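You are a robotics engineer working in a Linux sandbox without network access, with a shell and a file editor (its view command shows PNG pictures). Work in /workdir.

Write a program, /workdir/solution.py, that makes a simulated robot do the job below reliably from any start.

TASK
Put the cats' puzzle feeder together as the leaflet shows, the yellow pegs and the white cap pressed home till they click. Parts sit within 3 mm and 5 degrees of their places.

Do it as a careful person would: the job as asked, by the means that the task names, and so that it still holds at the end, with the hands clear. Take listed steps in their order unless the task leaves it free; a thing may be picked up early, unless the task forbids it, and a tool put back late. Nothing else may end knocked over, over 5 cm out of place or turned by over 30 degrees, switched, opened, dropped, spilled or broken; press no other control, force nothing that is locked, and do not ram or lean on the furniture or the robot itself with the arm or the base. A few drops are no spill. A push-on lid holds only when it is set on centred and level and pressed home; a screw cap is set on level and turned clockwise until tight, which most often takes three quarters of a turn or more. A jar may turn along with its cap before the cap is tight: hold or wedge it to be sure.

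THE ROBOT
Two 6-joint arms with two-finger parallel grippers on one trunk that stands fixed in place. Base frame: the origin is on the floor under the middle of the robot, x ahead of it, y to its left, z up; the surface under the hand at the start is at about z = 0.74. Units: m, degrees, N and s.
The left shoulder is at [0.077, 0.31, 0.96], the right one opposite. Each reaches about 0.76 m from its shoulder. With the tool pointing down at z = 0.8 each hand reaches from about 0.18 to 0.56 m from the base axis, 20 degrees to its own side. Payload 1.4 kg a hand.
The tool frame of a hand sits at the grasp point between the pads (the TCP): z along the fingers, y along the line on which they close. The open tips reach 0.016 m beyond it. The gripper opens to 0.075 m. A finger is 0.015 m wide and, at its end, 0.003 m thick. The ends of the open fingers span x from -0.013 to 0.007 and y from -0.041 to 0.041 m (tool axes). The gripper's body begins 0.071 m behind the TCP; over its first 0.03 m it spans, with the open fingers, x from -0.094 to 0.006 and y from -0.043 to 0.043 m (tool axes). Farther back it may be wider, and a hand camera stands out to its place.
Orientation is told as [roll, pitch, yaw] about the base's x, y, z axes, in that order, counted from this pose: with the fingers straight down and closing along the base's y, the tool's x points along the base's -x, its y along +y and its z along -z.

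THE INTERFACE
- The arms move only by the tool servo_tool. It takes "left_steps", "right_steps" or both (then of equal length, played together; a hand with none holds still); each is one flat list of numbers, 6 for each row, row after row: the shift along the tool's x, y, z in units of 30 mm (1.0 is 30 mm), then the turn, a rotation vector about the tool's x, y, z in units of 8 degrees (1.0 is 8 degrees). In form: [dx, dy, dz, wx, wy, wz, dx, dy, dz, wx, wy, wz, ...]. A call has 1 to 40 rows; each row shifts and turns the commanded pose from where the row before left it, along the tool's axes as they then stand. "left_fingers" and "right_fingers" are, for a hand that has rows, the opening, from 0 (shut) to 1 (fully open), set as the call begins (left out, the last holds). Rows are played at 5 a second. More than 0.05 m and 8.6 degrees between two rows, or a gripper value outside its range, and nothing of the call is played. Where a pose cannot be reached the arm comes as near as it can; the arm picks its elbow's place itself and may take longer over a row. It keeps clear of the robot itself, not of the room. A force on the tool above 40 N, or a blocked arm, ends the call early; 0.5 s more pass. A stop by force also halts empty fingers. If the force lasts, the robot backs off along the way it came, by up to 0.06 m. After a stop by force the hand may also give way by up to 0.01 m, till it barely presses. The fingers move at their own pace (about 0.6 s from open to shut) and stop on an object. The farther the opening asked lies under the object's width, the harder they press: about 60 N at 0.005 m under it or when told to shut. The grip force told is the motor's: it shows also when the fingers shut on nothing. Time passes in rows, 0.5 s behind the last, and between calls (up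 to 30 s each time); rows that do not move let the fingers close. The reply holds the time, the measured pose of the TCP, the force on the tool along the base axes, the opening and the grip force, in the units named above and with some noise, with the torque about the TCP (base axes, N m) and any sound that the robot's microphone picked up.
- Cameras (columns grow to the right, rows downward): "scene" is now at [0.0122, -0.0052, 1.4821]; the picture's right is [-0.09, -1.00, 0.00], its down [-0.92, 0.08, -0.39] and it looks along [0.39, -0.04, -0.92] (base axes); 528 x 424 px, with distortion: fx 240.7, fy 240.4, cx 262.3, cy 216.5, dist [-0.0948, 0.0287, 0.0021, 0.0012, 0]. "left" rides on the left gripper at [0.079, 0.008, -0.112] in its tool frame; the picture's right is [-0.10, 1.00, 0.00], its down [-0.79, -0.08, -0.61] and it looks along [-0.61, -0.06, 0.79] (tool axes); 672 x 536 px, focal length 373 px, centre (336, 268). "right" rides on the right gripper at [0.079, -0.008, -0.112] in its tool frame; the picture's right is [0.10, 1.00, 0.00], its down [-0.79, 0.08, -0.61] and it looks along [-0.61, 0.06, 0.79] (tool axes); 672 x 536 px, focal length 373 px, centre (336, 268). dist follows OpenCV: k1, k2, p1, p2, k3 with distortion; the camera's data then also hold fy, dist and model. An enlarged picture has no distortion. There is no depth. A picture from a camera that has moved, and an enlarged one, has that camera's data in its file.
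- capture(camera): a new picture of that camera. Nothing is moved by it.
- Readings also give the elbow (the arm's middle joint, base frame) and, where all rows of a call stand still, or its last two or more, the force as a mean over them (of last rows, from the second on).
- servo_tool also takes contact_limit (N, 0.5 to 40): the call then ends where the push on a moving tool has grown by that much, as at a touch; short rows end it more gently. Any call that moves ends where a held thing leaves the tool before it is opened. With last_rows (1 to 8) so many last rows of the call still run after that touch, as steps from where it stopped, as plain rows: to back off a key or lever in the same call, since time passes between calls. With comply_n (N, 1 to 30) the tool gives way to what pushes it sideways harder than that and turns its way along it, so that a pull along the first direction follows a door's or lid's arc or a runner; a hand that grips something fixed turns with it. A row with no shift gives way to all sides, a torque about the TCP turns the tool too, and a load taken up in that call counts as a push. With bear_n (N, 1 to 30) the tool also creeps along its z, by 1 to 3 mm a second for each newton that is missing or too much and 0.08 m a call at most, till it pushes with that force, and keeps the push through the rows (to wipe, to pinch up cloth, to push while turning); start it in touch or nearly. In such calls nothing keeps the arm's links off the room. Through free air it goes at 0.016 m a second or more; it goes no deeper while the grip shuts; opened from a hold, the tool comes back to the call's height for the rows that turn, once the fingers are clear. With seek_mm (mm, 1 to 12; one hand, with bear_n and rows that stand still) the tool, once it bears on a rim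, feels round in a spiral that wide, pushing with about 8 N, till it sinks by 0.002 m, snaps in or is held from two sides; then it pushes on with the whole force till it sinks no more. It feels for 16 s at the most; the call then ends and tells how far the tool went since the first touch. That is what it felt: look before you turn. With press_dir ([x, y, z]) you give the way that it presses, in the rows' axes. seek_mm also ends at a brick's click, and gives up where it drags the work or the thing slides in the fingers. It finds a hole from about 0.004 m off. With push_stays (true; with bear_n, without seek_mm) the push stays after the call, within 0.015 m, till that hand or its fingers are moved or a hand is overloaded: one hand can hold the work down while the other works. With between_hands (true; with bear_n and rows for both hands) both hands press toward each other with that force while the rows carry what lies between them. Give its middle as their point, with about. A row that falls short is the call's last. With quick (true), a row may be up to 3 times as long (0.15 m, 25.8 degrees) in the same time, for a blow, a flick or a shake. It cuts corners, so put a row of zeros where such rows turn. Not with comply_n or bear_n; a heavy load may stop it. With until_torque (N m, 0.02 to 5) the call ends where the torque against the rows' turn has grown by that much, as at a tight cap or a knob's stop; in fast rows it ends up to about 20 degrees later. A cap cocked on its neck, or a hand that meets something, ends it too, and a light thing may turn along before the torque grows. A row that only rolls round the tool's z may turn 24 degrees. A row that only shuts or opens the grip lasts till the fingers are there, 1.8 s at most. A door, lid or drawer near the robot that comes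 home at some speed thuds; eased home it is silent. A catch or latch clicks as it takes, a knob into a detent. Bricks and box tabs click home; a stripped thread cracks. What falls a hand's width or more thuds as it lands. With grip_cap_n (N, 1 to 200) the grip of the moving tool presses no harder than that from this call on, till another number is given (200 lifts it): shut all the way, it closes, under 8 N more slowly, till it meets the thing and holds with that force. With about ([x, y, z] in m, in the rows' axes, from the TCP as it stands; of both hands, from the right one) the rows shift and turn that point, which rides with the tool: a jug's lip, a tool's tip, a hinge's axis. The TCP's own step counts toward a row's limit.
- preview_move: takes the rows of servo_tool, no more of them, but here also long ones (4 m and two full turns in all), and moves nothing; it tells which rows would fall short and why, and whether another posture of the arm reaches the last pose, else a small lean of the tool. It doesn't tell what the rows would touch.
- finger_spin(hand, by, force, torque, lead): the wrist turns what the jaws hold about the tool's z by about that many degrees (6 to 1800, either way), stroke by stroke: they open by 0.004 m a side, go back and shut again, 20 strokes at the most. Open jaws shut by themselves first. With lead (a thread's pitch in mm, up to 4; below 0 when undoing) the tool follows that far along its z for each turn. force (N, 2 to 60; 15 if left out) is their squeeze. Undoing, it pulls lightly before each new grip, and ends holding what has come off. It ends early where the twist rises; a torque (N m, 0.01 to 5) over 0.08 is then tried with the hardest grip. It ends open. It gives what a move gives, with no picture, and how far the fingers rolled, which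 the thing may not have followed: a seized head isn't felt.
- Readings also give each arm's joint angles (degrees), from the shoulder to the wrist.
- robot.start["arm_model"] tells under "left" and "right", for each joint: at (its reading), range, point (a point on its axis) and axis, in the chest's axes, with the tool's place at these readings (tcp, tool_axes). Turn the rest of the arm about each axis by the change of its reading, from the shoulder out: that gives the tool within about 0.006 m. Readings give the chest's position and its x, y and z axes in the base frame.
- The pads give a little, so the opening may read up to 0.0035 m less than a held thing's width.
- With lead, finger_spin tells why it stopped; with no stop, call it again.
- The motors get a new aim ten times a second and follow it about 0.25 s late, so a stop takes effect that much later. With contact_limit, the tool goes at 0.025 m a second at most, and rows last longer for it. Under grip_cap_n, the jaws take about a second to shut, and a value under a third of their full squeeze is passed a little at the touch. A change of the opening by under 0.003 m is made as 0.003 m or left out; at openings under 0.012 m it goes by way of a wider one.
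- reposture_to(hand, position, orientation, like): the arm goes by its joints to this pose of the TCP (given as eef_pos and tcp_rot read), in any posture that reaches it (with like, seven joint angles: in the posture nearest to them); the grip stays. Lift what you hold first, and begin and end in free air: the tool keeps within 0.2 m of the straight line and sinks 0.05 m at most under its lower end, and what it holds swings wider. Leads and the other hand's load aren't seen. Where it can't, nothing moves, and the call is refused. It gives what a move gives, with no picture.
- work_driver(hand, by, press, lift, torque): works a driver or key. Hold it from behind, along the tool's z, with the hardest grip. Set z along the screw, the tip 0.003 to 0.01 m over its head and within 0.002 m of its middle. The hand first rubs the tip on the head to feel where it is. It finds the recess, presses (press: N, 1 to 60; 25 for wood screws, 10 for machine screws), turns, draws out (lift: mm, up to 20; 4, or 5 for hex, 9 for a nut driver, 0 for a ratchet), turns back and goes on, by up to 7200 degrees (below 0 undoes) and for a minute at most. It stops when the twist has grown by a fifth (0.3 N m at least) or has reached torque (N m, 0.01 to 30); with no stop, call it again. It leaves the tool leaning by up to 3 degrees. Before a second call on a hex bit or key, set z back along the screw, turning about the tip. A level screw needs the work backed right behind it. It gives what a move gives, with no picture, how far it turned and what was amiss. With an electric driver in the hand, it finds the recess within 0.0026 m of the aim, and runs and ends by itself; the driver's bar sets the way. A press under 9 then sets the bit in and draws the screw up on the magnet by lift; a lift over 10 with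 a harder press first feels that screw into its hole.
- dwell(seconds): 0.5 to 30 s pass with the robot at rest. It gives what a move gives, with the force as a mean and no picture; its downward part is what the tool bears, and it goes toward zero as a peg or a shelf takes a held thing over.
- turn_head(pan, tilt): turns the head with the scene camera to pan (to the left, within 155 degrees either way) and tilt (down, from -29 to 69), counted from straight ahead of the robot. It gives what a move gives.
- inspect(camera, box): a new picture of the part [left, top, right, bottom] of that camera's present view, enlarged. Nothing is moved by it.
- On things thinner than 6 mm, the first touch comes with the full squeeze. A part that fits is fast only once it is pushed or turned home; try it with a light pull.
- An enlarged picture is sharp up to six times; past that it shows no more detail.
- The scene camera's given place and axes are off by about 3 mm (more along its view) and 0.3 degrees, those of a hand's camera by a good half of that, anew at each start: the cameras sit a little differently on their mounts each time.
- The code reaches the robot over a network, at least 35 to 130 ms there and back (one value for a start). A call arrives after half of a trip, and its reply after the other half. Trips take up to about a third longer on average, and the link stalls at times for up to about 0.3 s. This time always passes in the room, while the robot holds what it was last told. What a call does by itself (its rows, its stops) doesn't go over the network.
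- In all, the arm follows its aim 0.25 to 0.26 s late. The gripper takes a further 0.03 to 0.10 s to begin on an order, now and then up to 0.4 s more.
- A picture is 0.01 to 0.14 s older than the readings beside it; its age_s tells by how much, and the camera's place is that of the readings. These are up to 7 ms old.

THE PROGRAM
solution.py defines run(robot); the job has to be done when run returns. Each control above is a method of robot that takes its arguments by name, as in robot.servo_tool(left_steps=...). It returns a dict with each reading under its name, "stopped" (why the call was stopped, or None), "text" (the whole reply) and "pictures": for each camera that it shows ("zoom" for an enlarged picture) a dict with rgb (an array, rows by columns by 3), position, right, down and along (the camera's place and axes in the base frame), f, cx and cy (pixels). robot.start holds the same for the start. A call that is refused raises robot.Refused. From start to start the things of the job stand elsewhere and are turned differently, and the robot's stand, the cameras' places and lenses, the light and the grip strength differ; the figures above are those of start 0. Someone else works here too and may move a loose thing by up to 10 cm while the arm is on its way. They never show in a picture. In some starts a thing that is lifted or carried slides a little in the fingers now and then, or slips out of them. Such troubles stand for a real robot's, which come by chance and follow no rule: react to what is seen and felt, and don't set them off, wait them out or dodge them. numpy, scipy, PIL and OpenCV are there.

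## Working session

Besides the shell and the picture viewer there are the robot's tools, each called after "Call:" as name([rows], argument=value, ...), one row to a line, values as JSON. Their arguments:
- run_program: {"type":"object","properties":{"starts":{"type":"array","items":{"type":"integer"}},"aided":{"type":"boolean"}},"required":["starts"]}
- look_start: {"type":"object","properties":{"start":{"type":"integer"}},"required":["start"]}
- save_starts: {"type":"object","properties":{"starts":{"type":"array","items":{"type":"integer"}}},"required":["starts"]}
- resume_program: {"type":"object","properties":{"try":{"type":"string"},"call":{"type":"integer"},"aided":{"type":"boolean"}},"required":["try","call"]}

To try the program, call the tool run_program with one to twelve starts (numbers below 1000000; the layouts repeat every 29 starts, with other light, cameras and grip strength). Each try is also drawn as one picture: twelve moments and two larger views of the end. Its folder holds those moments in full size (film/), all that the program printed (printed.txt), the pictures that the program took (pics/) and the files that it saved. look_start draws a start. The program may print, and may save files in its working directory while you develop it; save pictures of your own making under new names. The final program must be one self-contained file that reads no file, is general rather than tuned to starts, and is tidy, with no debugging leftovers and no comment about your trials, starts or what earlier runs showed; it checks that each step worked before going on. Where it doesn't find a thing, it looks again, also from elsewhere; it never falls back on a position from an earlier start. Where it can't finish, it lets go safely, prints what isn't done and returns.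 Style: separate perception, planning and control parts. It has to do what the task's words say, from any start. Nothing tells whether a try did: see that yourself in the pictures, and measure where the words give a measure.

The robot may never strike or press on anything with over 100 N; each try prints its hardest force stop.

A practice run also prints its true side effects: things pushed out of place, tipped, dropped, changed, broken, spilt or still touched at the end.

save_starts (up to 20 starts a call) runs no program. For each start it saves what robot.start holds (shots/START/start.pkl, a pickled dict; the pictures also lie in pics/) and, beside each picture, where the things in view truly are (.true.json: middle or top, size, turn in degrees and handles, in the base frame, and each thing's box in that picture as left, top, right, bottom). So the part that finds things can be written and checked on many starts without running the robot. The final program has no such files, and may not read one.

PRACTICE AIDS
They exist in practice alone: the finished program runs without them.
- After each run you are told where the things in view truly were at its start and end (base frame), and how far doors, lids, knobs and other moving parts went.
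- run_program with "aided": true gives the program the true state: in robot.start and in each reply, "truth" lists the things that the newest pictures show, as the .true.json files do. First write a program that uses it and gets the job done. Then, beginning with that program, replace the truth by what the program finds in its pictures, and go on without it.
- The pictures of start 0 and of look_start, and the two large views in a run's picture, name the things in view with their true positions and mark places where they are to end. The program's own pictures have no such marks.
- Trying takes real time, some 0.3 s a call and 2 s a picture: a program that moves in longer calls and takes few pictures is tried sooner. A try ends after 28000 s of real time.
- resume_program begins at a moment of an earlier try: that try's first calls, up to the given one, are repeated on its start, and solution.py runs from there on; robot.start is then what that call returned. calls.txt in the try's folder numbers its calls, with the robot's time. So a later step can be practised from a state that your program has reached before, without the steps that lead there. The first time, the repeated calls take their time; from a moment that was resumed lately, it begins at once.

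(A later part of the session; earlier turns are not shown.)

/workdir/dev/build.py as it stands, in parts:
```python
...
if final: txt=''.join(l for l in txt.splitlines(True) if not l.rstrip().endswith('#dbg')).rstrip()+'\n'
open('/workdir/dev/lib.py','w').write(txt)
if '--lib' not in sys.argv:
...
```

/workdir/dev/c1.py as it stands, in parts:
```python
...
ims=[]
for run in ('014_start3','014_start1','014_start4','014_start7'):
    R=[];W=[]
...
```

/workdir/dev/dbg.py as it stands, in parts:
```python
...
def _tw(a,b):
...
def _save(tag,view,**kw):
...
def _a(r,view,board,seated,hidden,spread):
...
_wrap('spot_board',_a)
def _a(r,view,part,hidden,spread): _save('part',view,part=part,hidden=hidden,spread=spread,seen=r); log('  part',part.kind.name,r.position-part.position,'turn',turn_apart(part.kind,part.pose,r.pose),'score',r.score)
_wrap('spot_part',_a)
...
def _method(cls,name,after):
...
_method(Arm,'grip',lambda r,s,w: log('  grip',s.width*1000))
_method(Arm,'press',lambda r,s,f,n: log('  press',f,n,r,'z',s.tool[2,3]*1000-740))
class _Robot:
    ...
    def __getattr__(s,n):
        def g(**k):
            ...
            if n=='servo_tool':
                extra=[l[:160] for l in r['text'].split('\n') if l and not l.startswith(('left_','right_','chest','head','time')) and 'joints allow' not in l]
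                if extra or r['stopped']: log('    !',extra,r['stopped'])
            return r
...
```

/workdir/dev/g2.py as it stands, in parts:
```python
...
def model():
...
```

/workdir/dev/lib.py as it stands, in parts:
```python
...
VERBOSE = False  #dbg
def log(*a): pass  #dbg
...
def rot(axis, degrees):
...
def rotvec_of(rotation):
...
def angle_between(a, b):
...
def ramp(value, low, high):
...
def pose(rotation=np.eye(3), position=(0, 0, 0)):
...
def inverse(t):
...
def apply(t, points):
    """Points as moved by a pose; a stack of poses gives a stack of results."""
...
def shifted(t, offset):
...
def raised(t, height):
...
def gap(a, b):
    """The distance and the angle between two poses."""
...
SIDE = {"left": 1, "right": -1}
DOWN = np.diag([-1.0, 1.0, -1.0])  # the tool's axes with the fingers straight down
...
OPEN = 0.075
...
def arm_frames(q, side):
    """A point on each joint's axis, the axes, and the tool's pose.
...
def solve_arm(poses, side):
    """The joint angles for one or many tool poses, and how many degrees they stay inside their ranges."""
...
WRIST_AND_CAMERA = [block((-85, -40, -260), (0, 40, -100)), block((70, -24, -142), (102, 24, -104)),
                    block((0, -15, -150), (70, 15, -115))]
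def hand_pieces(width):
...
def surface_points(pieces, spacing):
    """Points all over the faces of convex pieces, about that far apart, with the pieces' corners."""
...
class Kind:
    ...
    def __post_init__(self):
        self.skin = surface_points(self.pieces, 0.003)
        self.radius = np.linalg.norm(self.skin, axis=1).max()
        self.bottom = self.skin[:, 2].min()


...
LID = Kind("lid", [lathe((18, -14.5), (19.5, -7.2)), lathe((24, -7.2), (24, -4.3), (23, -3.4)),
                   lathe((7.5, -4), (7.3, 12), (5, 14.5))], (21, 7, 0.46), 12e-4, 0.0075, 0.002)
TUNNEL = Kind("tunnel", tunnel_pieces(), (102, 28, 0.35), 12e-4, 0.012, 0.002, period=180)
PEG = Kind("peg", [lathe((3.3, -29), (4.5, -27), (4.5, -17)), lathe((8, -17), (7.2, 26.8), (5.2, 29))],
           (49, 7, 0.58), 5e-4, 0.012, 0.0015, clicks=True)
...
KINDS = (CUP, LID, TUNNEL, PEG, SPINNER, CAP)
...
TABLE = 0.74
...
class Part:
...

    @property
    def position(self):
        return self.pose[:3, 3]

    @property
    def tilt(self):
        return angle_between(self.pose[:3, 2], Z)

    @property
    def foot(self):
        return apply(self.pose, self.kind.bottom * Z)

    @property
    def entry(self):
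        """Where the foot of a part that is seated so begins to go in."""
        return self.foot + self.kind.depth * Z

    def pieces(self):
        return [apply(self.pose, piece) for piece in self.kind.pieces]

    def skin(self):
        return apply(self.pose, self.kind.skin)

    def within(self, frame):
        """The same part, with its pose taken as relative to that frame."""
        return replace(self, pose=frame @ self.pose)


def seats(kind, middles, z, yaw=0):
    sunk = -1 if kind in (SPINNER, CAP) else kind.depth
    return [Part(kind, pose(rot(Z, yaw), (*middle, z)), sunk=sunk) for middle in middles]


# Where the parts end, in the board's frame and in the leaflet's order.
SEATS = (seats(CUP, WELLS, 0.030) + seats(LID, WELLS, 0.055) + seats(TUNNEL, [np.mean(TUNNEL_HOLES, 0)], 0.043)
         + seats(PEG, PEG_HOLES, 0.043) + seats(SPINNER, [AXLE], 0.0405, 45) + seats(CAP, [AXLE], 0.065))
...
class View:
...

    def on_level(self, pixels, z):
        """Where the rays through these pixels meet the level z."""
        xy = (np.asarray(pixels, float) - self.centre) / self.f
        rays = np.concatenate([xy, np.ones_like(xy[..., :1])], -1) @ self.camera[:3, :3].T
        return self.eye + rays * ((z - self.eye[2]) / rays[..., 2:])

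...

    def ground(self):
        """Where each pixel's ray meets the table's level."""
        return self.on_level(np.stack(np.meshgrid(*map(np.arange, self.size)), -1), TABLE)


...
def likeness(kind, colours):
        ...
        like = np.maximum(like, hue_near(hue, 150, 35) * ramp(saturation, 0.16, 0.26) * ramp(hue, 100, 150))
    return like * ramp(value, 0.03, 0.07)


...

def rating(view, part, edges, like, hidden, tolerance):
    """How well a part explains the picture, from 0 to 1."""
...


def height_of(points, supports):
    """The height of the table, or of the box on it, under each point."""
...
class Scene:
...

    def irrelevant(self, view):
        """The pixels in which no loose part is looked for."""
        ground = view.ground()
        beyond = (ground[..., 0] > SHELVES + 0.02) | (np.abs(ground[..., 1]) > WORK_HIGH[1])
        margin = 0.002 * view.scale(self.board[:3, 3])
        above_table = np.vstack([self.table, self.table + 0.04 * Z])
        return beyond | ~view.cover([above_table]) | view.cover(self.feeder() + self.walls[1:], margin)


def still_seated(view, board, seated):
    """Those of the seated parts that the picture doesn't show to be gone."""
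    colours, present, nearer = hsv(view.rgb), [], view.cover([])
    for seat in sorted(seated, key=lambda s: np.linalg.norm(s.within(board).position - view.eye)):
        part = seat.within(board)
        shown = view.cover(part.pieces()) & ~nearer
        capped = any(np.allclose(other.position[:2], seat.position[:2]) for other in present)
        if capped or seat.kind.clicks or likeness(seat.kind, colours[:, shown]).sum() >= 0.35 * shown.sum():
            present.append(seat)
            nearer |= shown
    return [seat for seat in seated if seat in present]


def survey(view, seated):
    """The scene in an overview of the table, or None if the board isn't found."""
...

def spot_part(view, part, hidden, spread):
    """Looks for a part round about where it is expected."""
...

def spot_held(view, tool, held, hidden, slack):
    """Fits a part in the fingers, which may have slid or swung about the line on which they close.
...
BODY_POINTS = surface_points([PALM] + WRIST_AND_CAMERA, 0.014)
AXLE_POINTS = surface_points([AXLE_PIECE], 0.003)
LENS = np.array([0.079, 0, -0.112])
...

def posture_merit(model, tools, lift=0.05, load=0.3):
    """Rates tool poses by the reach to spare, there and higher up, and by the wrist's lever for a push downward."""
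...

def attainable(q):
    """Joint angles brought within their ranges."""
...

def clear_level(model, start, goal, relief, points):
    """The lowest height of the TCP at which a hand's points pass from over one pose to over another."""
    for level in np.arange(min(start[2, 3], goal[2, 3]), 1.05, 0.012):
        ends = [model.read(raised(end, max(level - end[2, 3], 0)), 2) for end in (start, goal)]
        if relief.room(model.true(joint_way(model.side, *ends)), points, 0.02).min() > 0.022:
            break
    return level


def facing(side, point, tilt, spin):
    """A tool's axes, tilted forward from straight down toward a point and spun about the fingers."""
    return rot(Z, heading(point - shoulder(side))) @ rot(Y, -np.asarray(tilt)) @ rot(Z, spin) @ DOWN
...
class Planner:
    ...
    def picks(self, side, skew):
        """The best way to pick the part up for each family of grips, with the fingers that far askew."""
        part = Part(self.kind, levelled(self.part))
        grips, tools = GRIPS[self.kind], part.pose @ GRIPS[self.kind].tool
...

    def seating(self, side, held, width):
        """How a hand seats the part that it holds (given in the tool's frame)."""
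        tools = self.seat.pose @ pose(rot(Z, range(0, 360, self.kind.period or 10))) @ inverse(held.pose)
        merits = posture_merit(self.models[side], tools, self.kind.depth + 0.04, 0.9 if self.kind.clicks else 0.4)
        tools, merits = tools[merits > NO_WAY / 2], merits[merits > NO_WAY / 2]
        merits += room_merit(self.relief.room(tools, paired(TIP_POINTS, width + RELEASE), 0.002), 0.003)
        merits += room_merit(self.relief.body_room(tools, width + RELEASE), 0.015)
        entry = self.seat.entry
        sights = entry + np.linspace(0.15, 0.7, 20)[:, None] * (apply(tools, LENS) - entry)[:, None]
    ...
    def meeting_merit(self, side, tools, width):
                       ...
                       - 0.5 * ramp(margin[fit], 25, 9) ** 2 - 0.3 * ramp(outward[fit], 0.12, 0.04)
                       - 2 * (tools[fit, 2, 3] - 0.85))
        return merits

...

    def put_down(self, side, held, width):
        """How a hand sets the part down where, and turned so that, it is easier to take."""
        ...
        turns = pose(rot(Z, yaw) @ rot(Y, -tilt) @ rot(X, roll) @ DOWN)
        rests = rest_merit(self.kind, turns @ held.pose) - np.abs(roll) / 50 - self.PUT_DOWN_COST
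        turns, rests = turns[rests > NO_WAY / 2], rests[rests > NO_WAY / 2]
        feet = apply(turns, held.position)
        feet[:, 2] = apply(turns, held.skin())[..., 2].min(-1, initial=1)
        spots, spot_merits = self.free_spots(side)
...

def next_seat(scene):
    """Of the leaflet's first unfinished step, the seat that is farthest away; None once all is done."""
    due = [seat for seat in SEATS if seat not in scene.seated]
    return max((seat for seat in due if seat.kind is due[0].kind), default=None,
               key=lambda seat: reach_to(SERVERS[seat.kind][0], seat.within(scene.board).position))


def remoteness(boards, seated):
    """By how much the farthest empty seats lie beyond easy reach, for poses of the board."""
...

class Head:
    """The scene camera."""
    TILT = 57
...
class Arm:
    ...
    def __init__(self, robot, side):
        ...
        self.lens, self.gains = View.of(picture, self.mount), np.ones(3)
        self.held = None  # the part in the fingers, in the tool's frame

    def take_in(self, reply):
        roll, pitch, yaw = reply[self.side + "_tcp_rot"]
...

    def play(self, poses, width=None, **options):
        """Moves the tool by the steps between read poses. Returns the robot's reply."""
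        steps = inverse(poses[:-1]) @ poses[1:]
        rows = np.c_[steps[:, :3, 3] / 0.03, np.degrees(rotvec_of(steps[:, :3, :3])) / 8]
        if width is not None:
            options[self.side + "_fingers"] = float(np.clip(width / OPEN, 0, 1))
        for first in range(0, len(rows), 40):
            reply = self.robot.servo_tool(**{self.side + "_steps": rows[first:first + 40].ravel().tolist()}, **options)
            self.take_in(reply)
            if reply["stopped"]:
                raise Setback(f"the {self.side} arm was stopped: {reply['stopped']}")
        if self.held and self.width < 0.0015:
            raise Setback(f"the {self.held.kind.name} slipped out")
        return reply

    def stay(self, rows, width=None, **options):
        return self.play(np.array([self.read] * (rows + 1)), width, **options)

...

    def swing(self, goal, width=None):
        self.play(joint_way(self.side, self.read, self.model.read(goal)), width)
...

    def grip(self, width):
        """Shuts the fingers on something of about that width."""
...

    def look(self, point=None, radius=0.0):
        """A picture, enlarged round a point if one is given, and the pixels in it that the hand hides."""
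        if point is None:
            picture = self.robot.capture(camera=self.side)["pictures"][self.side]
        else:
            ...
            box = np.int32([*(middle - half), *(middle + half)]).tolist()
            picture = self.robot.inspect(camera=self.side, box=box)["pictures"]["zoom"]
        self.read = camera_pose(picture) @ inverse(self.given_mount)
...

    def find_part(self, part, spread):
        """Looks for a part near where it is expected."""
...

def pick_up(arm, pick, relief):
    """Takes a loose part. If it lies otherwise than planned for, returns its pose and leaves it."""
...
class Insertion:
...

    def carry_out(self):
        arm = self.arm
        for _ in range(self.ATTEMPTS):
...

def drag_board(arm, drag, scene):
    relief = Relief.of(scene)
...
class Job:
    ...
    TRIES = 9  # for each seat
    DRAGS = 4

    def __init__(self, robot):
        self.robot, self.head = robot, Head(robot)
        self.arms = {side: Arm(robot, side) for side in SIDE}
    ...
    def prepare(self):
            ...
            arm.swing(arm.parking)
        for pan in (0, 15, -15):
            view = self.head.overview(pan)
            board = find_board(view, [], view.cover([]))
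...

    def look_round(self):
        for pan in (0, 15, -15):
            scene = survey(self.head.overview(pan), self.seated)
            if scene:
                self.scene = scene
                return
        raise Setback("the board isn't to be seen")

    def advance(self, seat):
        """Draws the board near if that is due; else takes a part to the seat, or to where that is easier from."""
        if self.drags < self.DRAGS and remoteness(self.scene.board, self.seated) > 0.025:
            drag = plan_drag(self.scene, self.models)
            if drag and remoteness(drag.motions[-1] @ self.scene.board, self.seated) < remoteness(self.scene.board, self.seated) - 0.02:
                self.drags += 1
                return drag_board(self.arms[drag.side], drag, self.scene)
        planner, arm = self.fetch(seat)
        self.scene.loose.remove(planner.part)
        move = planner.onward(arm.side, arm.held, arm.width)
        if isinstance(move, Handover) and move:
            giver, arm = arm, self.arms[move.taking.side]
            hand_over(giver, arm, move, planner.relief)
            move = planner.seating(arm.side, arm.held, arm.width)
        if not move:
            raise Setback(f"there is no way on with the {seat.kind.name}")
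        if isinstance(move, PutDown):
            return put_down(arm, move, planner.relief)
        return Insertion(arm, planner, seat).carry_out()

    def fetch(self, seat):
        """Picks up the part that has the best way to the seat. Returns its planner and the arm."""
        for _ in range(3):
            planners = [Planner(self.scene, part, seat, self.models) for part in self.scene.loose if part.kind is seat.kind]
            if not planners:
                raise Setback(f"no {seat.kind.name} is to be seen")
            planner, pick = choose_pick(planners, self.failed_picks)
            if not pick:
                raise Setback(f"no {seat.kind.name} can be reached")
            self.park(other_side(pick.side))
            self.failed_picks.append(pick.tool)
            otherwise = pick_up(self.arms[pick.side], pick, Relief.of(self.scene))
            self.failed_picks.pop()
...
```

View /workdir/v/m.png

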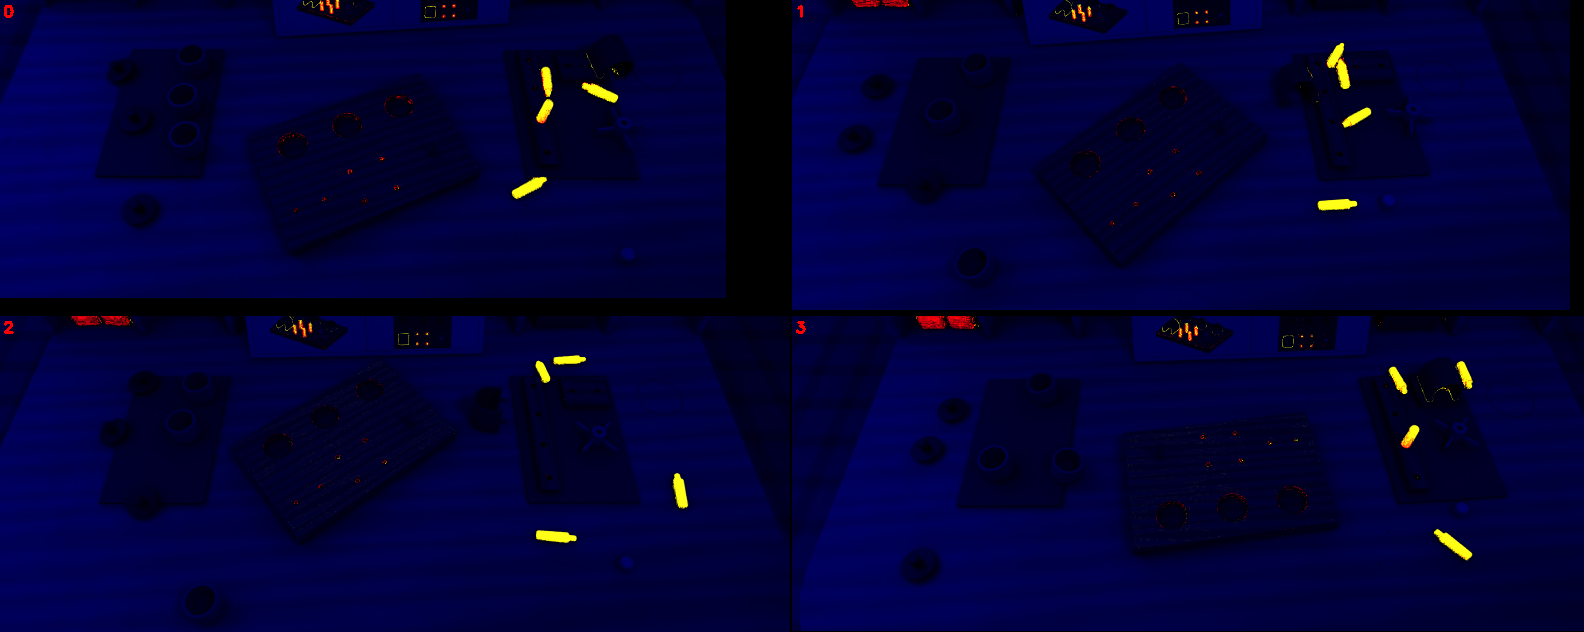

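```bash
cd /workdir && cat > dev/ed.py <<'E'
import sys
def sub(f,a,b,n=1):
    p='/workdir/src/'+f if not f.startswith('/') else f
    s=open(p).read()
    assert s.count(a)==n,(f,s.count(a),a[:80])
    open(p,'w').write(s.replace(a,b))
def between(f,a,b,new):
    p='/workdir/src/'+f if not f.startswith('/') else f
    s=open(p).read()
    assert s.count(a)==1,(f,s.count(a),a)
    i=s.index(a); j=s.index(b,i+1) if b else len(s)
    open(p,'w').write(s[:i]+new+s[j:])
E
cat > /tmp/e1.py <<'E'
import sys; sys.path.insert(0,'/workdir/dev')
from ed import *
# --- colour
sub('d_vision.py','''    return like * ramp(value, 0.03, 0.07)
''','''    if kind is PEG:  # in the shade it turns toward orange, and stays stronger than any wood
        like = np.maximum(like, hue_near(hue, 43, 9) * ramp(saturation, 0.68, 0.76))
    return like * ramp(value, 0.03, 0.07)
''')
# --- planes
sub('c_things.py','''        self.skin = surface_points(self.pieces, 0.003)
''','''        self.skin = surface_points(self.pieces, 0.003)
        self.faces = [np.unique(ConvexHull(piece).equations.round(7), axis=0) for piece in self.pieces]
''')
sub('d_vision.py','''    def on_level(self, pixels, z):
        """Where the rays through these pixels meet the level z."""
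        xy = (np.asarray(pixels, float) - self.centre) / self.f
        rays = np.concatenate([xy, np.ones_like(xy[..., :1])], -1) @ self.camera[:3, :3].T
        return''','''    def rays(self, pixels):
        xy = (np.asarray(pixels, float) - self.centre) / self.f
        return np.concatenate([xy, np.ones_like(xy[..., :1])], -1) @ self.camera[:3, :3].T

    def on_level(self, pixels, z):
        """Where the rays through these pixels meet the level z."""
        rays = self.rays(pixels)
        return''')
sub('d_vision.py','''    def ground(self):
        """Where each pixel's ray meets the table's level."""
        return self.on_level(np.stack(np.meshgrid(*map(np.arange, self.size)), -1), TABLE)
''','''    def ground(self, z):
        """Where each pixel's ray meets the level z."""
        return self.on_level(np.stack(np.meshgrid(*map(np.arange, self.size)), -1), z)
''')
between('e_finding.py','def rating(','def height_of','''def shading(view, part, hidden):
    """How well the light and shade on a part fit its pose; this tells it from a mirror image with the same outline."""
    pixels = np.argwhere(cv2.erode(np.uint8(view.cover(part.pieces()) & ~hidden), np.ones((5, 5))))[:, ::-1]
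    if len(pixels) < 20:
        return 0.0
    pixels = pixels[::len(pixels) // 400 + 1]
    eye, rays = apply(inverse(part.pose), view.eye), view.rays(pixels) @ part.pose[:3, :3]
    nearest, upward = np.full(len(rays), np.inf), np.zeros(len(rays))
    for faces in part.kind.faces:
        slopes = rays @ faces[:, :3].T
        ranges = -(faces[:, :3] @ eye + faces[:, 3]) / slopes
        entries = np.where(slopes < 0, ranges, -np.inf)
        hit = entries.max(1) < np.minimum(np.where(slopes > 0, ranges, np.inf).min(1), nearest)
        nearest[hit], upward[hit] = entries[hit].max(1), faces[entries[hit].argmax(1), :3] @ part.pose[2, :3]
    (a, shared), (_, b) = np.cov(0.4 * upward, np.log(view.rgb[pixels[:, 1], pixels[:, 0]].max(1) + 0.02))
    return shared / np.sqrt((a + 0.002) * (b + 0.002))


def rating(view, part, edges, like, hidden, tolerance):
    """How well a part explains the picture, from about 0 to 1."""
    found, looked = agreement(edges, tolerance)
    colour = coverage(view, part, like, hidden)
    if part.kind is CAP:
        colour = min(colour / 0.5, 1) * cap_shading(view, part.pose)
    if part.kind in (LID, TUNNEL):
        colour *= 0.85 + 0.5 * shading(view, part, hidden)
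    return 0.6 * found / (looked + 4) + 0.4 * colour


''')
between('e_finding.py','    def irrelevant(self, view):','def still_seated','''    def irrelevant(self, view):
        """The pixels in which no loose part is looked for."""
        ground = view.ground(TABLE + 0.02)
        beyond = (ground[..., 0] > SHELVES + 0.01) | (np.abs(ground[..., 1]) > WORK_HIGH[1])
        for side in ConvexHull(self.table[:, :2]).equations:
            beyond |= ground[..., :2] @ side[:2] + side[2] > 0.02
        return beyond | view.cover(self.feeder() + self.walls[1:], 0.002 * view.f / (view.eye[2] - TABLE))

    def due(self):
        """The empty seats of the leaflet's first unfinished step."""
        empty = [seat for seat in SEATS if seat not in self.seated]
        return [seat for seat in empty if seat.kind is empty[0].kind]

    def standing_in(self, seat):
        """The loose part that stands in a seat without having been pressed home, or None."""
        place = seat.within(self.board)
        return next((part for part in self.loose if part.kind is seat.kind
                     and np.linalg.norm(part.position - place.position) < 0.011
                     and turn_apart(part.kind, part.pose, place.pose) < 12), None)


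''')
between('e_finding.py','def survey(',None,'''def find_in_seats(view, scene):
    """The parts that stand in the seats that are due."""
    parts = []
    for seat in scene.due():
        place = seat.within(scene.board)
        near, _ = view.crop(place.position, seat.kind.radius + 0.02)
        others = [other.within(scene.board) for other in scene.seated if other.kind is not SPINNER]
        hidden = near.cover([piece for other in others for piece in other.pieces()
                             if near.local(other.position)[2] < near.local(place.position)[2]])
        seen, _, edges = refine(place.pose, lambda p, reach: part_edges(near, replace(place, pose=p), reach, hidden),
                                spread_of((0.0012, 0.0012, 0.004), 2), (0.004, 0.003, 0.002, 0.0015))
        part = replace(place, pose=seen)
        part.score = rating(near, part, edges, likeness(seat.kind, hsv(near.rgb)), hidden, 0.0012)
        if VERBOSE: print('  in seat', seat.kind.name, round(part.score, 2))  #dbg
        if part.score > 0.68:
            parts.append(part)
    return parts


def survey(view, seated):
    """The scene in an overview of the table, or None if the board isn't found."""
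    board = find_board(view, seated, view.cover([]))
    if board is None:
        return None
    scene = Scene(board, still_seated(view, board, seated), [], find_trays(view), find_walls(view), find_table(view))
    found = find_in_seats(view, scene)
    ignored = scene.irrelevant(view) | view.cover([piece for part in found for piece in part.pieces()], 4)
    found += find_parts(view, KINDS, ignored, scene.supports())
    for kind in KINDS:
        count = sum(seat.kind is kind and seat not in scene.seated for seat in SEATS)
        scene.loose += sorted((part for part in found if part.kind is kind), key=lambda p: -p.score)[:count]
    return scene

''')
between('f_hands.py','def spot_part(','def spot_held','''def look_alikes(part):
    """The other orientations that a part may have when it seems to lie so."""
    if part.kind is PEG and part.tilt > 45:
        return [rot(Z, 180) @ part.pose[:3, :3]]
    if part.kind is CAP:
        return resting_turns(CAP)[:2] + resting_turns(CAP)[2::3]
    return [np.eye(3)] if part.kind is LID and part.tilt > 8 else []


def spot_part(view, part, hidden, spread, loose):
    """Looks for a part round about where it is expected; a loose one may also lie otherwise."""
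    kind = part.kind
    near, window = view.crop(part.position, 1.5 * kind.radius + 0.03)
    like, hidden = likeness(kind, hsv(near.rgb)), hidden[window]
    if kind is CAP:
        like *= stands_out(near, hsv(near.rgb))

    def matches(turns):
        guesses = [pose(turned, part.position) for turned in turns]
        return match(near, kind, guesses, colour_evidence(kind, like, hidden), 0.022) if guesses else []

    def fit(start, bonus=0.0):
        reaches = (0.006, 0.004, 0.003, 0.002, 0.001)[2 * (kind is CAP):]
        seen = polish(near, replace(part, pose=start), hidden, spread, reaches, pose(start[:3, :3], part.position))
        return replace(seen, score=bonus + rating(near, seen, part_edges(near, seen, 0.001, hidden), like, hidden, 7e-4))
    fits = [fit(part.pose, 0.04), fit(matches([part.pose[:3, :3]])[0][1], 0.04)]
    if loose:
        fits += [fit(start) for _, start in matches(look_alikes(part))]
        if max(p.score for p in fits) < 0.72 and kind is not CAP:
            fits += [fit(start, -0.04) for start in varied(kind, matches(likely_turns(kind)))]
    return max(fits, key=lambda p: p.score)


''')
# --- trunk
sub('g_planning.py','''AXLE_POINTS =''','''HULL_POINTS = surface_points(hand_pieces(OPEN) + WRIST_AND_CAMERA, 0.035)
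AXLE_POINTS =''')
between('g_planning.py','def posture_merit(','def attainable','''def trunk_room(read):
    """How far a hand stays clear of the robot's plate and of the pillars under its shoulders, for read poses."""
    x, y, z = np.moveaxis(apply(read, HULL_POINTS), -1, 0)
    plate = np.maximum(np.maximum(x - 0.166, np.abs(y) - 0.448), z - 0.854)
    pillars = np.maximum(np.hypot(x, np.abs(y) - 0.3) - 0.1, z - 1.0)
    return np.minimum(plate, pillars).min(-1)


def posture_merit(model, tools, lift=0.05, load=0.3):
    """Rates tool poses by the reach to spare, there and higher up, and by the wrist's lever for a push downward."""
    read = model.read(tools, 1)
    q, margin = solve_arm(read, model.side)
    margin = np.minimum(margin, solve_arm(raised(read, lift), model.side)[1] + 2)
    lever = np.linalg.norm((arm_frames(q, model.side)[0][..., 3, :] - read[..., :3, 3])[..., :2], axis=-1)
    merit = -ramp(margin, 13, 2) ** 2 - load * (lever / 0.11) ** 2 - 0.15 * (q[..., 5] / 90) ** 2
    return np.where(margin > 2, merit + room_merit(trunk_room(read) - 0.008, 0.025), NO_WAY)


''')
between('g_planning.py','def clear_level(','def facing','''def clear_level(model, start, goal, relief, points):
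    """The lowest height of the TCP at which a hand's points pass from over one pose to over another."""
    for level in np.arange(min(start[2, 3], goal[2, 3]), 1.05, 0.012):
        way = joint_way(model.side, *[model.read(raised(end, max(level - end[2, 3], 0)), 2) for end in (start, goal)])
        trunk = trunk_room(way)
        if relief.room(model.true(way), points, 0.02).min() > 0.022 and trunk.min() >= min(0.005, *trunk[[0, -1]]):
            break
    return level


''')
sub('g_planning.py','''        tools, merits = tools[merits > NO_WAY / 2], merits[merits > NO_WAY / 2]
        merits += room_merit(self.relief.room(tools, paired(TIP_POINTS, width + RELEASE), 0.002), 0.003)
''','''        tools, merits = tools[merits > NO_WAY / 2], merits[merits > NO_WAY / 2]
        merits += self.pressing_merit(side, tools)
        merits += room_merit(self.relief.room(tools, paired(TIP_POINTS, width + RELEASE), 0.002), 0.003)
''')
sub('g_planning.py','''    def seating(self, side, held, width):
''','''    def pressing_merit(self, side, tools):
        """The soft arm presses a part home by aiming well below it, and that pose has to be open to it, too."""
        if not self.kind.clicks:
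            return 0.0
        return np.maximum(posture_merit(self.models[side], raised(tools, -0.07), 0, 0), -1.2)

    def pick_to_press(self):
        """The pick with which a part that stands in its seat is best pressed home."""
        picks = [pick for side in SIDE for pick in self.picks(side, 0) if pick.grip.seats]
        return max(picks, default=Pick(), key=lambda pick: pick.merit + self.pressing_merit(pick.side, pick.tool)
                   + posture_merit(self.models[pick.side], pick.tool, load=0.9))

    def seating(self, side, held, width):
''')
sub('g_planning.py','''                       - 2 * (tools[fit, 2, 3] - 0.85))
''','''                       - 2 * (tools[fit, 2, 3] - 0.85) + room_merit(trunk_room(tools[fit]) - 0.02, 0.02))
''')
between('g_planning.py','    def put_down(self','        turns, rests = turns[rests','''    def put_down(self, side, held, width, anyhow=False):
        """How a hand sets the part down where, and turned so that, it is easier to take; or just somehow."""
        yaw, tilt, roll = np.array(list(itertools.product(ALL_ROUND, range(-35, 51, 5), (-15, 0, 15)))).T
        turns = pose(rot(Z, yaw) @ rot(Y, -tilt) @ rot(X, roll) @ DOWN)
        rests = np.maximum(rest_merit(self.kind, turns @ held.pose), -8 if anyhow else NO_WAY)
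        rests -= np.abs(roll) / 50 + self.PUT_DOWN_COST
''')
between('g_planning.py','def next_seat(','def remoteness','''def next_seat(scene):
    """Of the seats that are due, one that a part stands in, or else the farthest; None once all is done."""
    return max(scene.due(), default=None, key=lambda seat: (
        scene.standing_in(seat) is not None, reach_to(SERVERS[seat.kind][0], seat.within(scene.board).position)))


''')
E
python3 /tmp/e1.py && python3 dev/build.py --lib && cd dev && python3 -c "
from lib import *; print(len(HULL_POINTS))"
```

```text
99
```

```bash
cd /workdir && cat > /tmp/e2.py <<'E'
import sys; sys.path.insert(0,'/workdir/dev')
from ed import *
sub('g_planning.py','''        rests = np.maximum(rest_merit(self.kind, turns @ held.pose), -8 if anyhow else NO_WAY)
        rests -= np.abs(roll) / 50 + self.PUT_DOWN_COST
''','''        rests = rest_merit(self.kind, turns @ held.pose) - np.abs(roll) / 50 - self.PUT_DOWN_COST
        if anyhow:
            rests[(roll == 0) & (tilt % 15 == 0)] = 0
''')
sub('g_planning.py','part = Part(self.kind, levelled(self.part))','part = replace(self.part, pose=levelled(self.part))')
between('e_finding.py','def survey(',None,'''def find_loose(view, scene, kinds, hidden):
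    """The parts of these kinds that a picture shows and that aren't seated yet, the clearest first."""
    found = find_in_seats(view, scene)
    ignored = hidden | scene.irrelevant(view) | view.cover([piece for part in found for piece in part.pieces()], 4)
    found = sorted(found + find_parts(view, kinds, ignored, scene.supports()), key=lambda part: -part.score)
    wanted = Counter(seat.kind for seat in SEATS if seat not in scene.seated)
    return [part for kind in kinds for part in [p for p in found if p.kind is kind][:wanted[kind]]]


def survey(view, seated):
    """The scene in an overview of the table, or None if the board isn't found."""
    board = find_board(view, seated, view.cover([]))
    if board is None:
        return None
    scene = Scene(board, still_seated(view, board, seated), [], find_trays(view), find_walls(view), find_table(view))
    scene.loose = find_loose(view, scene, KINDS, view.cover([]))
    return scene

''')
sub('e_finding.py','''    for seat in scene.due():
        place = seat.within(scene.board)
''','''    for seat in scene.due():
        place = seat.within(scene.board)
        if not view.inside(view.project(place.position), 30):
            continue
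''')
H='h_control.py'
sub(H,'''        self.held = None  # the part in the fingers, in the tool's frame
''','''        self.held = None  # the part in the fingers, in the tool's frame
        self.clicked = False  # whether a click was heard since the last grip
''')
sub(H,'''    @property
    def tool(self):''','''    def listen(self, reply):
        self.clicked |= "snap" in reply["text"]
        return reply

    @property
    def tool(self):''')
between(H,'    def play(self','    def stay(','''    def play(self, poses, width=None, **options):
        """Moves the tool by the steps between read poses."""
        steps = inverse(poses[:-1]) @ poses[1:]
        rows = np.c_[steps[:, :3, 3] / 0.03, np.degrees(rotvec_of(steps[:, :3, :3])) / 8]
        if width is not None:
            options[self.side + "_fingers"] = float(np.clip(width / OPEN, 0, 1))
        for first in range(0, len(rows), 40):
            options[self.side + "_steps"] = rows[first:first + 40].ravel().tolist()
            reply = self.listen(self.robot.servo_tool(**options))
            self.take_in(reply)
            if self.held and self.width < 0.0015:
                lost, self.held = self.held, None
                raise Setback(f"the {lost.kind.name} slipped out")
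            if reply["stopped"]:
                raise Stopped(f"the {self.side} arm was stopped: {reply['stopped']}")

''')
sub(H,'        return self.play(np.array([self.read] * (rows + 1)), width, **options)','        self.play(np.array([self.read] * (rows + 1)), width, **options)')
sub(H,'''class Head:
''','''class Stopped(Setback):
    """The robot ended a move early."""


class Head:
''')
sub(H,'''    def swing(self, goal''','''    def reach(self, goal, way):
        """The last of the way to a grip. The joints' friction holds the tool back, so it aims a little farther."""
        self.shift((goal - self.tool)[:3, 3] + 0.002 * way, 0.005)
        if (goal - self.tool)[:3, 3] @ way > 0.0005:
            self.shift((goal - self.tool)[:3, 3] + 0.001 * way, 0.005)

    def swing(self, goal''')
between(H,'    def grip(self, width):','    def look(self','''    @property
    def standby(self):
        """The pose over the arm's end of the table in which the head can see the board."""
        point = np.array([0.3, 0.43 * SIDE[self.side], 0.93])
        return pose(facing(self.side, point, 5, 0), point)

    def grip(self, width):
        """Shuts the fingers on something of about that width."""
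        self.clicked = False
        self.stay(3, 0.0)
        if not -0.0045 < self.width - width < 0.004 or self.width < 0.0015:
            raise Setback(f"the {self.side} fingers shut to {self.width:.4f} m instead of {width:.4f} m")

    def let_go(self):
        self.held = None
        self.stay(2, self.width + RELEASE)

    def press(self, force, rows):
        """Bears straight down. The push builds up over some seconds, stays, and adds to an earlier one."""
        self.stay(rows, bear_n=force, press_dir=(-self.tool[2, :3]).tolist())

    def ease(self):
        """Ends a push: a stop at a touch brings the soft arm's aim back to where the tool is."""
        with suppress(Stopped):
            self.play(raised(self.read, -0.0036 * np.arange(7)), contact_limit=0.5)

    def press_till_click(self, rows, pushes):
        """Presses ever harder, up to the robot's own limit of force at most."""
        with suppress(Stopped):
            for _ in range(pushes):
                if not self.clicked:
                    self.press(30, rows)
        self.ease()

''')
sub(H,'''self.robot.capture(camera=self.side)["pictures"]''','''self.listen(self.robot.capture(camera=self.side))["pictures"]''')
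sub(H,'''self.robot.inspect(camera=self.side, box=box)["pictures"]''','''self.listen(self.robot.inspect(camera=self.side, box=box))["pictures"]''')
sub(H,'def find_part(self, part, spread):','def find_part(self, part, spread, loose):')
sub(H,'spot_part(view, part, hidden, spread)','spot_part(view, part, hidden, spread, loose)')
between(H,'def pick_up(','def drag_board','''def grasp(arm, pick, relief):
    """Grips a loose part. If it lies otherwise than planned for, returns its pose and leaves it."""
    part = pick.part
    arm.travel(raised(pick.tool, LOOKING_HEIGHT), relief, pick.opening)
    seen = arm.find_part(part, spread_of((0.008, 0.008, 0.003), 6), loose=True)
    moved = np.linalg.norm(seen.position - part.position) > 0.018
    if moved or turn_apart(part.kind, seen.pose, part.pose) > 14:
        found = replace(seen, pose=pose(seen.pose[:3, :3], seen.position if moved else part.position))
        return raised(found.pose, part.skin()[:, 2].min() - found.skin()[:, 2].min())
    goal = motion_onto(part, seen) @ pick.tool
    up, aside = way_in(goal), -pick.scoop * goal[:3, 1]
    arm.go(shifted(goal, 0.024 * up + aside))
    closer = arm.check_part(seen, spread_of((0.003, 0.003, 0.002), 2))
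    if closer.score < 0.35:
        raise Setback(f"the {part.kind.name} has moved")
    goal = shifted(goal, closer.position - seen.position)
    arm.close_in(goal[:3, 3] + 0.010 * up + aside - arm.tool[:3, 3])
    arm.reach(goal, -up)
    arm.grip(pick.grip.width)
    arm.held = gripped(closer, arm.tool, pick.grip)
    return None


def put_down(arm, move, relief):
    arm.travel(raised(move.tool, 0.03), relief)
    arm.go(raised(move.tool, 0.002), 0.01)
    arm.press(2, 3)
    arm.ease()
    arm.let_go()
    arm.rise(0.05, way_in(arm.tool))


def take_over(taker, giver, grip):
    """Grips the part that the other hand offers."""
    offered = giver.load
    taker.go(backed(offered.pose @ grip.tool, 0.05))
    seen = taker.find_part(offered, spread_of(0.007, 3), loose=False)
    goal = motion_onto(offered, seen) @ offered.pose @ grip.tool
    taker.go(backed(goal, 0.024))
    fingers = [apply(motion_onto(offered, seen) @ giver.tool, piece) for piece in hand_pieces(giver.width)]
    closer = taker.check_part(seen, spread_of(0.003, 2), fingers)
    goal = shifted(goal, closer.position - seen.position)
    taker.go(backed(goal, 0.008), 0.008)
    taker.reach(goal, goal[:3, 2])
    held = gripped(closer, taker.tool, grip)
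    taker.grip(grip.width)
    taker.held = held


def hand_over(giver, taker, move, relief):
    """Passes the held part on. Each hand comes in from its own side, and the one that ends empty leaves."""
    taking = move.taking
    waiting = backed(move.tool @ taking.tool, 0.045)
    giver.travel(shifted(move.tool, 0.07 * SIDE[giver.side] * Y), relief)
    taker.travel(shifted(waiting, 0.06 * SIDE[taker.side] * Y), relief, taking.opening)
    giver.go(move.tool)
    giver.check_held(1)
    try:
        take_over(taker, giver, taking.grip)
    finally:
        empty = giver if taker.held else taker
        empty.let_go()
        empty.go(backed(empty.tool, 0.05), 0.015)
        empty.shift(0.08 * SIDE[empty.side] * Y, 0.03)
        empty.travel(empty.parking, relief)
    taker.check_held(1.5)


class Insertion:
    """Brings a held part to its seat: it lands it, sees whether it is over its opening, and only then presses."""
    ATTEMPTS = 8

    def __init__(self, arm, planner, seat):
        self.arm, self.planner, self.scene, self.seat, self.kind = arm, planner, planner.scene, seat, seat.kind
        self.board, self.bias = self.scene.board, np.zeros(3)

    @property
    def goal(self):
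        return self.seat.within(self.board)

    @property
    def depth(self):
        """How far the part's foot is in."""
        return self.goal.entry[2] - self.arm.load.foot[2]

    def measure_part(self, slack):
        if self.seat.sunk > 0:
            self.arm.held.sunk = min(self.depth, self.seat.sunk)
        self.arm.check_held(slack)

    def measure(self, slack):
        self.measure_part(slack)
        self.board = self.arm.find_board(self.scene, self.board, slack)
        if gap(self.board, self.scene.board)[0] > 0.02:
            raise Setback("the board has moved")

    def hover(self):
        """Brings the part high over its seat. Tells whether it still sits in the fingers as it did."""
        arm, before = self.arm, self.arm.held
        move = self.planner.seating(arm.side, arm.held, arm.width)
        if not move:
            raise Setback(f"the {self.kind.name} can't be seated as it is held")
        arm.travel(raised(move.tool, self.kind.depth + 0.048), self.planner.relief)
        self.measure(1)
        return turn_apart(self.kind, before.pose, arm.held.pose) < 10

    def land(self):
        """Comes down in one steady descent, till the part touches or is in."""
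        arm = self.arm
        arm.go(shifted(motion_onto(arm.load, self.goal) @ arm.tool, (self.kind.depth + 0.017) * Z + self.bias), 0.015)
        self.measure(0.5)
        for height in (0.007, -0.002):
            arm.close_in(self.goal.entry + self.bias + height * Z - arm.load.foot)
        arm.press(4, 3 if self.kind.clicks else 5)

    def press_home(self):
        """Tells whether the part went in. One that is to click is then never drawn out again: it would lift the board."""
        arm = self.arm
        if not self.kind.clicks:
            arm.press(8, 4 + int(self.kind.depth / 0.003))
            arm.ease()
            self.measure(0.5)
            return self.depth > min(self.kind.depth - 0.0035, 0.014)
        arm.press_till_click(rows=8, pushes=1)
        if not arm.clicked:
            self.measure_part(0.5)
            log('  depth', self.depth * 1000)  #dbg
            if self.depth < 0.0062:
                return False
            arm.press_till_click(rows=20, pushes=3)
        return True

    def settle(self):
        """Presses the landed part home if it stands over its opening; else notes by how much it missed and lifts it."""
        arm = self.arm
        self.measure(0.5)
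        foot, entry = arm.load.foot, self.goal.entry
        miss = landing_miss(foot, entry, arm.eye)
        log('landed', self.kind.name, 'foot-entry', foot - entry, 'miss', miss, 'tilt', angle_between(arm.load.pose[:3, 2], self.board[:3, 2]))  #dbg
        aside = np.linalg.norm([miss[:2], (foot - entry)[:2]], axis=1)
        if (arm.clicked or self.depth > 0.003 or aside.min() < self.kind.capture + 0.0005) and self.press_home():
            return True
        error = [miss[:2], (foot - entry)[:2]][int(self.depth > 0.003)]
        self.bias[:2] -= 0.6 * error * min(1, 0.003 / np.linalg.norm(error))
        arm.rise(0.04 + self.depth)
        return False

    def carry_out(self, landed=False):
        if landed and self.settle():
            return self.finish()
        for _ in range(self.ATTEMPTS):
            if self.hover():
                self.land()
                if self.settle():
                    return self.finish()
        raise Setback(f"the {self.kind.name} doesn't go in")

    def finish(self):
        """Lets go, and checks that the part sits in its place."""
        arm = self.arm
        arm.let_go()
        if arm.clicked:
            self.scene.seated.append(self.seat)
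        arm.rise(0.045)
        if arm.clicked:
            return
        with_part = replace(self.scene, seated=self.scene.seated + [self.seat])
        self.board = arm.find_board(with_part, self.board, 1)
        seen = arm.check_part(self.goal, spread_of(0.003, 3))
        off = seen.position - self.goal.position
        log('finish', self.kind.name, off, turn_apart(self.kind, seen.pose, self.goal.pose), seen.score)  #dbg
        if self.kind is CAP or (self.kind is PEG and off[2] > 0.001):
            raise Setback(f"the {self.kind.name} hasn't clicked")
        if seen.score < 0.4 or np.linalg.norm(off) > 0.005:
            raise Setback(f"the {self.kind.name} doesn't sit right")
        self.scene.seated.append(self.seat)


''')
between(H,'    def look_round(self):','    def carry_out(self):\n        self.prepare','''    def look_round(self):
        """Surveys the table; if the board or the next part isn't found, also with the head turned aside."""
        scene = None
        for pan in self.PANS:
            scene = survey(self.head.overview(pan), self.seated) or scene
            if scene and (not scene.due() or scene.parts(scene.due()[0].kind)):
                break
        if not scene:
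            raise Setback("the board isn't to be seen")
        self.scene = scene

    def search(self, kind):
        """Looks for a part that the head doesn't see with the hands' cameras, from place to place."""
        relief = Relief.of(self.scene)
        for side, arm in self.arms.items():
            for x, y in self.LOOKOUTS:
                tool = vantage(arm.model, relief, np.array([x, y * SIDE[side], TABLE]), 0.17)
                if tool is not None:
                    arm.travel(tool, relief, OPEN)
                    view, hidden = arm.look()
                    self.scene.loose += find_loose(view, self.scene, [kind], hidden)
                    if self.scene.parts(kind):
                        return
            self.park(side)
        raise Setback(f"no {kind.name} is to be seen")

    def advance(self, seat):
        """Draws the board near if that is due; else takes a part to the seat, or to where that is easier from."""
        remote = remoteness(self.scene.board, self.seated)
        if self.drags < self.DRAGS and remote > 0.025:
            drag = plan_drag(self.scene, self.models)
            if drag and remoteness(drag.motions[-1] @ self.scene.board, self.seated) < remote - 0.02:
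                self.drags += 1
                return drag_board(self.arms[drag.side], drag, self.scene)
        if not self.scene.parts(seat.kind):
            self.search(seat.kind)
        standing = self.scene.standing_in(seat)
        planner, arm = self.fetch(seat, standing)
        self.scene.loose.remove(planner.part)
        if planner.part is standing:
            return Insertion(arm, planner, seat).carry_out(landed=True)
        arm.rise(0.045)
        arm.check_held(1.5)
        move = planner.onward(arm.side, arm.held, arm.width)
        if isinstance(move, Handover) and move:
            giver, arm = arm, self.arms[move.taking.side]
            hand_over(giver, arm, move, planner.relief)
            move = planner.seating(arm.side, arm.held, arm.width)
        if not move:
            raise Setback(f"there is no way on with the {seat.kind.name}")
        if isinstance(move, PutDown):
            return put_down(arm, move, planner.relief)
        return Insertion(arm, planner, seat).carry_out()

    def fetch(self, seat, standing):
        """Grips the part that stands in the seat, or else the one with the best way there. Returns planner and arm."""
        for _ in range(3):
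            if standing:
                planner = Planner(self.scene, standing, seat, self.models)
                pick = planner.pick_to_press()
            else:
                planners = [Planner(self.scene, part, seat, self.models) for part in self.scene.parts(seat.kind)]
                planner, pick = choose_pick(planners, self.failed_picks)
            if not pick:
                raise Setback(f"no {seat.kind.name} can be reached")
            self.park(other_side(pick.side))
            self.failed_picks.append(pick.tool)
            otherwise = grasp(self.arms[pick.side], pick, Relief.of(self.scene))
            self.failed_picks.pop()
            if otherwise is None:
                return planner, self.arms[pick.side]
            planner.part.pose = otherwise
        raise Setback(f"it isn't clear how the {seat.kind.name} lies")

    def park(self, side):
        arm = self.arms[side]
        if gap(arm.tool, arm.parking)[0] > 0.05:
            arm.travel(arm.parking, Relief.of(self.scene))

    def set_aside(self, arm, seat):
        """Sets the held part down on the table, after a look at where the board is now."""
        arm.rise(0.05)
        arm.travel(arm.standby, Relief.of(self.scene))
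        view = self.head.overview(0)
        board = find_board(view, self.seated, view.cover([]))
        if board is not None:
            self.scene.board = board
        arm.check_held(1.5)
        planner = Planner(self.scene, arm.load, seat, self.models)
        move = planner.put_down(arm.side, arm.held, arm.width) or planner.put_down(arm.side, arm.held, arm.width, True)
        if move:
            put_down(arm, move, planner.relief)

    def recover(self, seat):
        """After a setback, gets the hands clear; an empty one first, and the other sets down what it holds."""
        for arm in sorted(self.arms.values(), key=lambda a: a.held is not None):
            for _ in range(3):
                with suppress(Setback, self.robot.Refused):
                    if arm.held:
                        self.set_aside(arm, seat)
                    if not arm.held and gap(arm.tool, arm.parking)[0] > 0.05:
                        arm.let_go()
                        arm.rise(0.04, way_in(arm.tool))
                        self.park(arm.side)
            if arm.held:
                raise Setback(f"the {arm.held.kind.name} can't be set down")

''')
sub(H,'''    DRAGS = 4
''','''    DRAGS = 4
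    PANS = (0, 15, -15)
    LOOKOUTS = [(0.3, 0.55), (0.55, 0.55), (0.68, 0.35), (0.45, 0.3), (0.28, 0.2), (0.4, 0.0), (0.62, 0.05)]
''')
sub(H,'        for pan in (0, 15, -15):\n            view','        for pan in self.PANS:\n            view')
sub('e_finding.py','''    def standing_in(self, seat):''','''    def parts(self, kind):
        return [part for part in self.loose if part.kind is kind]

    def standing_in(self, seat):''')
sub('e_finding.py','''        return next((part for part in self.loose if part.kind is seat.kind
                     and np.linalg.norm(part.position - place.position) < 0.011
''','''        return next((part for part in self.parts(seat.kind) if np.linalg.norm(part.position - place.position) < 0.011
''')
D='/workdir/dev/dbg.py'
sub(D,"def _a(r,view,part,hidden,spread): _save('part'","def _a(r,view,part,hidden,spread,loose): _save('part'")
sub(D,"_method(Arm,'press',lambda r,s,f,n: log('  press',f,n,r,'z',s.tool[2,3]*1000-740))","_method(Arm,'press',lambda r,s,f,n: log('  press',f,n,s.clicked,'z',s.tool[2,3]*1000-740))\n_method(Arm,'ease',lambda r,s: log('  eased z',s.tool[2,3]*1000-740))\n_method(Arm,'reach',lambda r,s,g,w: log('  reached',s.side[0],_tw(g,s.tool),'along',(s.tool-g)[:3,3]@w*1000))\n_method(Planner,'pick_to_press',lambda r,s: log('PICK in place',r.merit,r.side))")
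sub(D,"and 'joints allow' not in l]","and 'joints allow' not in l and 'as much as was asked' not in l]")
sub(D,"if extra or r['stopped']: log","if extra or (r['stopped'] and 'contact_limit' not in k): log")
E
python3 /tmp/e2.py && python3 dev/build.py dev/dbg.py && cd dev && cat > c2.py <<'E'
from lk import *
import lib
# at-seat hypothesis: true (remove the last seated) and false (empty due seats)
for run in ('014_start7','014_start4'):
    last=-1
    for f in files(run,'survey'):
        d=rd(f); sc=scene_from(d)
        if len(sc.seated)==last: continue
        last=len(sc.seated); lib.VERBOSE=False
        out=[]
        for drop in (0,1):
            s2=replace(sc,seated=sc.seated[:len(sc.seated)-drop])
            import io,contextlib
            b=io.StringIO(); lib.VERBOSE=True
            with contextlib.redirect_stdout(b): r=find_in_seats(d['view'],s2)
            out.append(' '.join(x.replace('in seat','').strip() for x in b.getvalue().splitlines())+' '+str([(p.position-sc.seated[-1].within(sc.board).position).round(4)*1000 for p in r if drop]))
        print(run,last,'| empty:',out[0],'| one in:',out[1])
E
python3 c2.py
```

```text
014_start7 0 | empty: cup 0.14 cup 0.1 cup 0.2 [] | one in: cup 0.14 cup 0.1 cup 0.2 []
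014_start7 1 | empty: cup 0.3 cup 0.34 [] | one in: cup 0.9 cup 0.3 cup 0.34 [array([ 0.1,  1. , -0.4])]
014_start7 2 | empty: cup 0.35 [] | one in: cup 0.9 cup 0.35 [array([-0. ,  0.4,  0.5])]
014_start7 3 | empty: lid 0.49 lid 0.5 lid 0.5 [] | one in: cup 0.9 [array([-0.1,  0.8, -0.1])]
014_start7 4 | empty: lid 0.5 lid 0.51 [] | one in: lid 0.97 lid 0.5 lid 0.51 [array([-0.2, -0.5,  0.5])]
014_start7 5 | empty: lid 0.51 [] | one in: lid 0.97 lid 0.51 [array([ 0.3, -0. ,  2. ])]
014_start7 6 | empty: tunnel 0.04 [] | one in: lid 0.96 [array([-0. ,  0.4,  2.3])]
014_start7 7 | empty: peg 0.07 peg 0.08 peg 0.11 peg 0.07 [] | one in: tunnel 0.98 [array([ 0.1, -0.7,  0.5])]
014_start7 8 | empty: peg 0.06 peg 0.08 peg 0.07 [] | one in: peg 0.06 peg 0.08 peg 0.76 peg 0.07 [array([ 0.1, -0.1, -1.2])]
014_start7 9 | empty: peg 0.08 peg 0.07 [] | one in: peg 0.76 peg 0.08 peg 0.07 [array([-0. , -0.2, -2. ])]
014_start7 10 | empty: peg 0.09 [] | one in: peg 0.09 peg 0.76 [array([ 0.3, -0.2,  0.4])]
014_start7 11 | empty: spinner 0.04 [] | one in: peg 0.77 [array([ 0.1, -0. , -0.7])]
014_start7 12 | empty: cap 0.17 [] | one in: spinner 0.67 []
014_start7 13 | empty:  [] | one in: cap 0.91 [array([-0.8, -0.9, -2.2])]
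014_start4 0 | empty: cup 0.1 cup 0.12 cup 0.12 [] | one in: cup 0.1 cup 0.12 cup 0.12 []
014_start4 1 | empty: cup 0.12 cup 0.21 [] | one in: cup 0.12 cup 0.21 cup 0.89 [array([0. , 0.6, 0.1])]
014_start4 2 | empty: cup 0.08 [] | one in: cup 0.08 cup 0.89 [array([-0.3,  0.5, -1.5])]
014_start4 3 | empty: lid 0.49 lid 0.49 lid 0.41 [] | one in: cup 0.89 [array([-0.4,  0.6, -0.6])]
014_start4 4 | empty: lid 0.48 lid 0.33 [] | one in: lid 0.48 lid 0.33 lid 0.94 [array([-0. ,  1.2,  1.3])]
014_start4 5 | empty: lid 0.48 [] | one in: lid 0.48 lid 0.94 [array([ 0.4, -0.3,  3.5])]
014_start4 6 | empty: tunnel 0.01 [] | one in: lid 0.96 [array([-0.1, -0.4,  0.4])]
014_start4 7 | empty: peg 0.07 peg 0.05 peg 0.09 peg 0.05 [] | one in: tunnel 1.0 [array([ 0.1,  0.1, -0.9])]
014_start4 8 | empty: peg 0.07 peg 0.06 peg 0.09 [] | one in: peg 0.07 peg 0.06 peg 0.09 peg 0.71 [array([ 0.2,  0.3, -0.8])]
```

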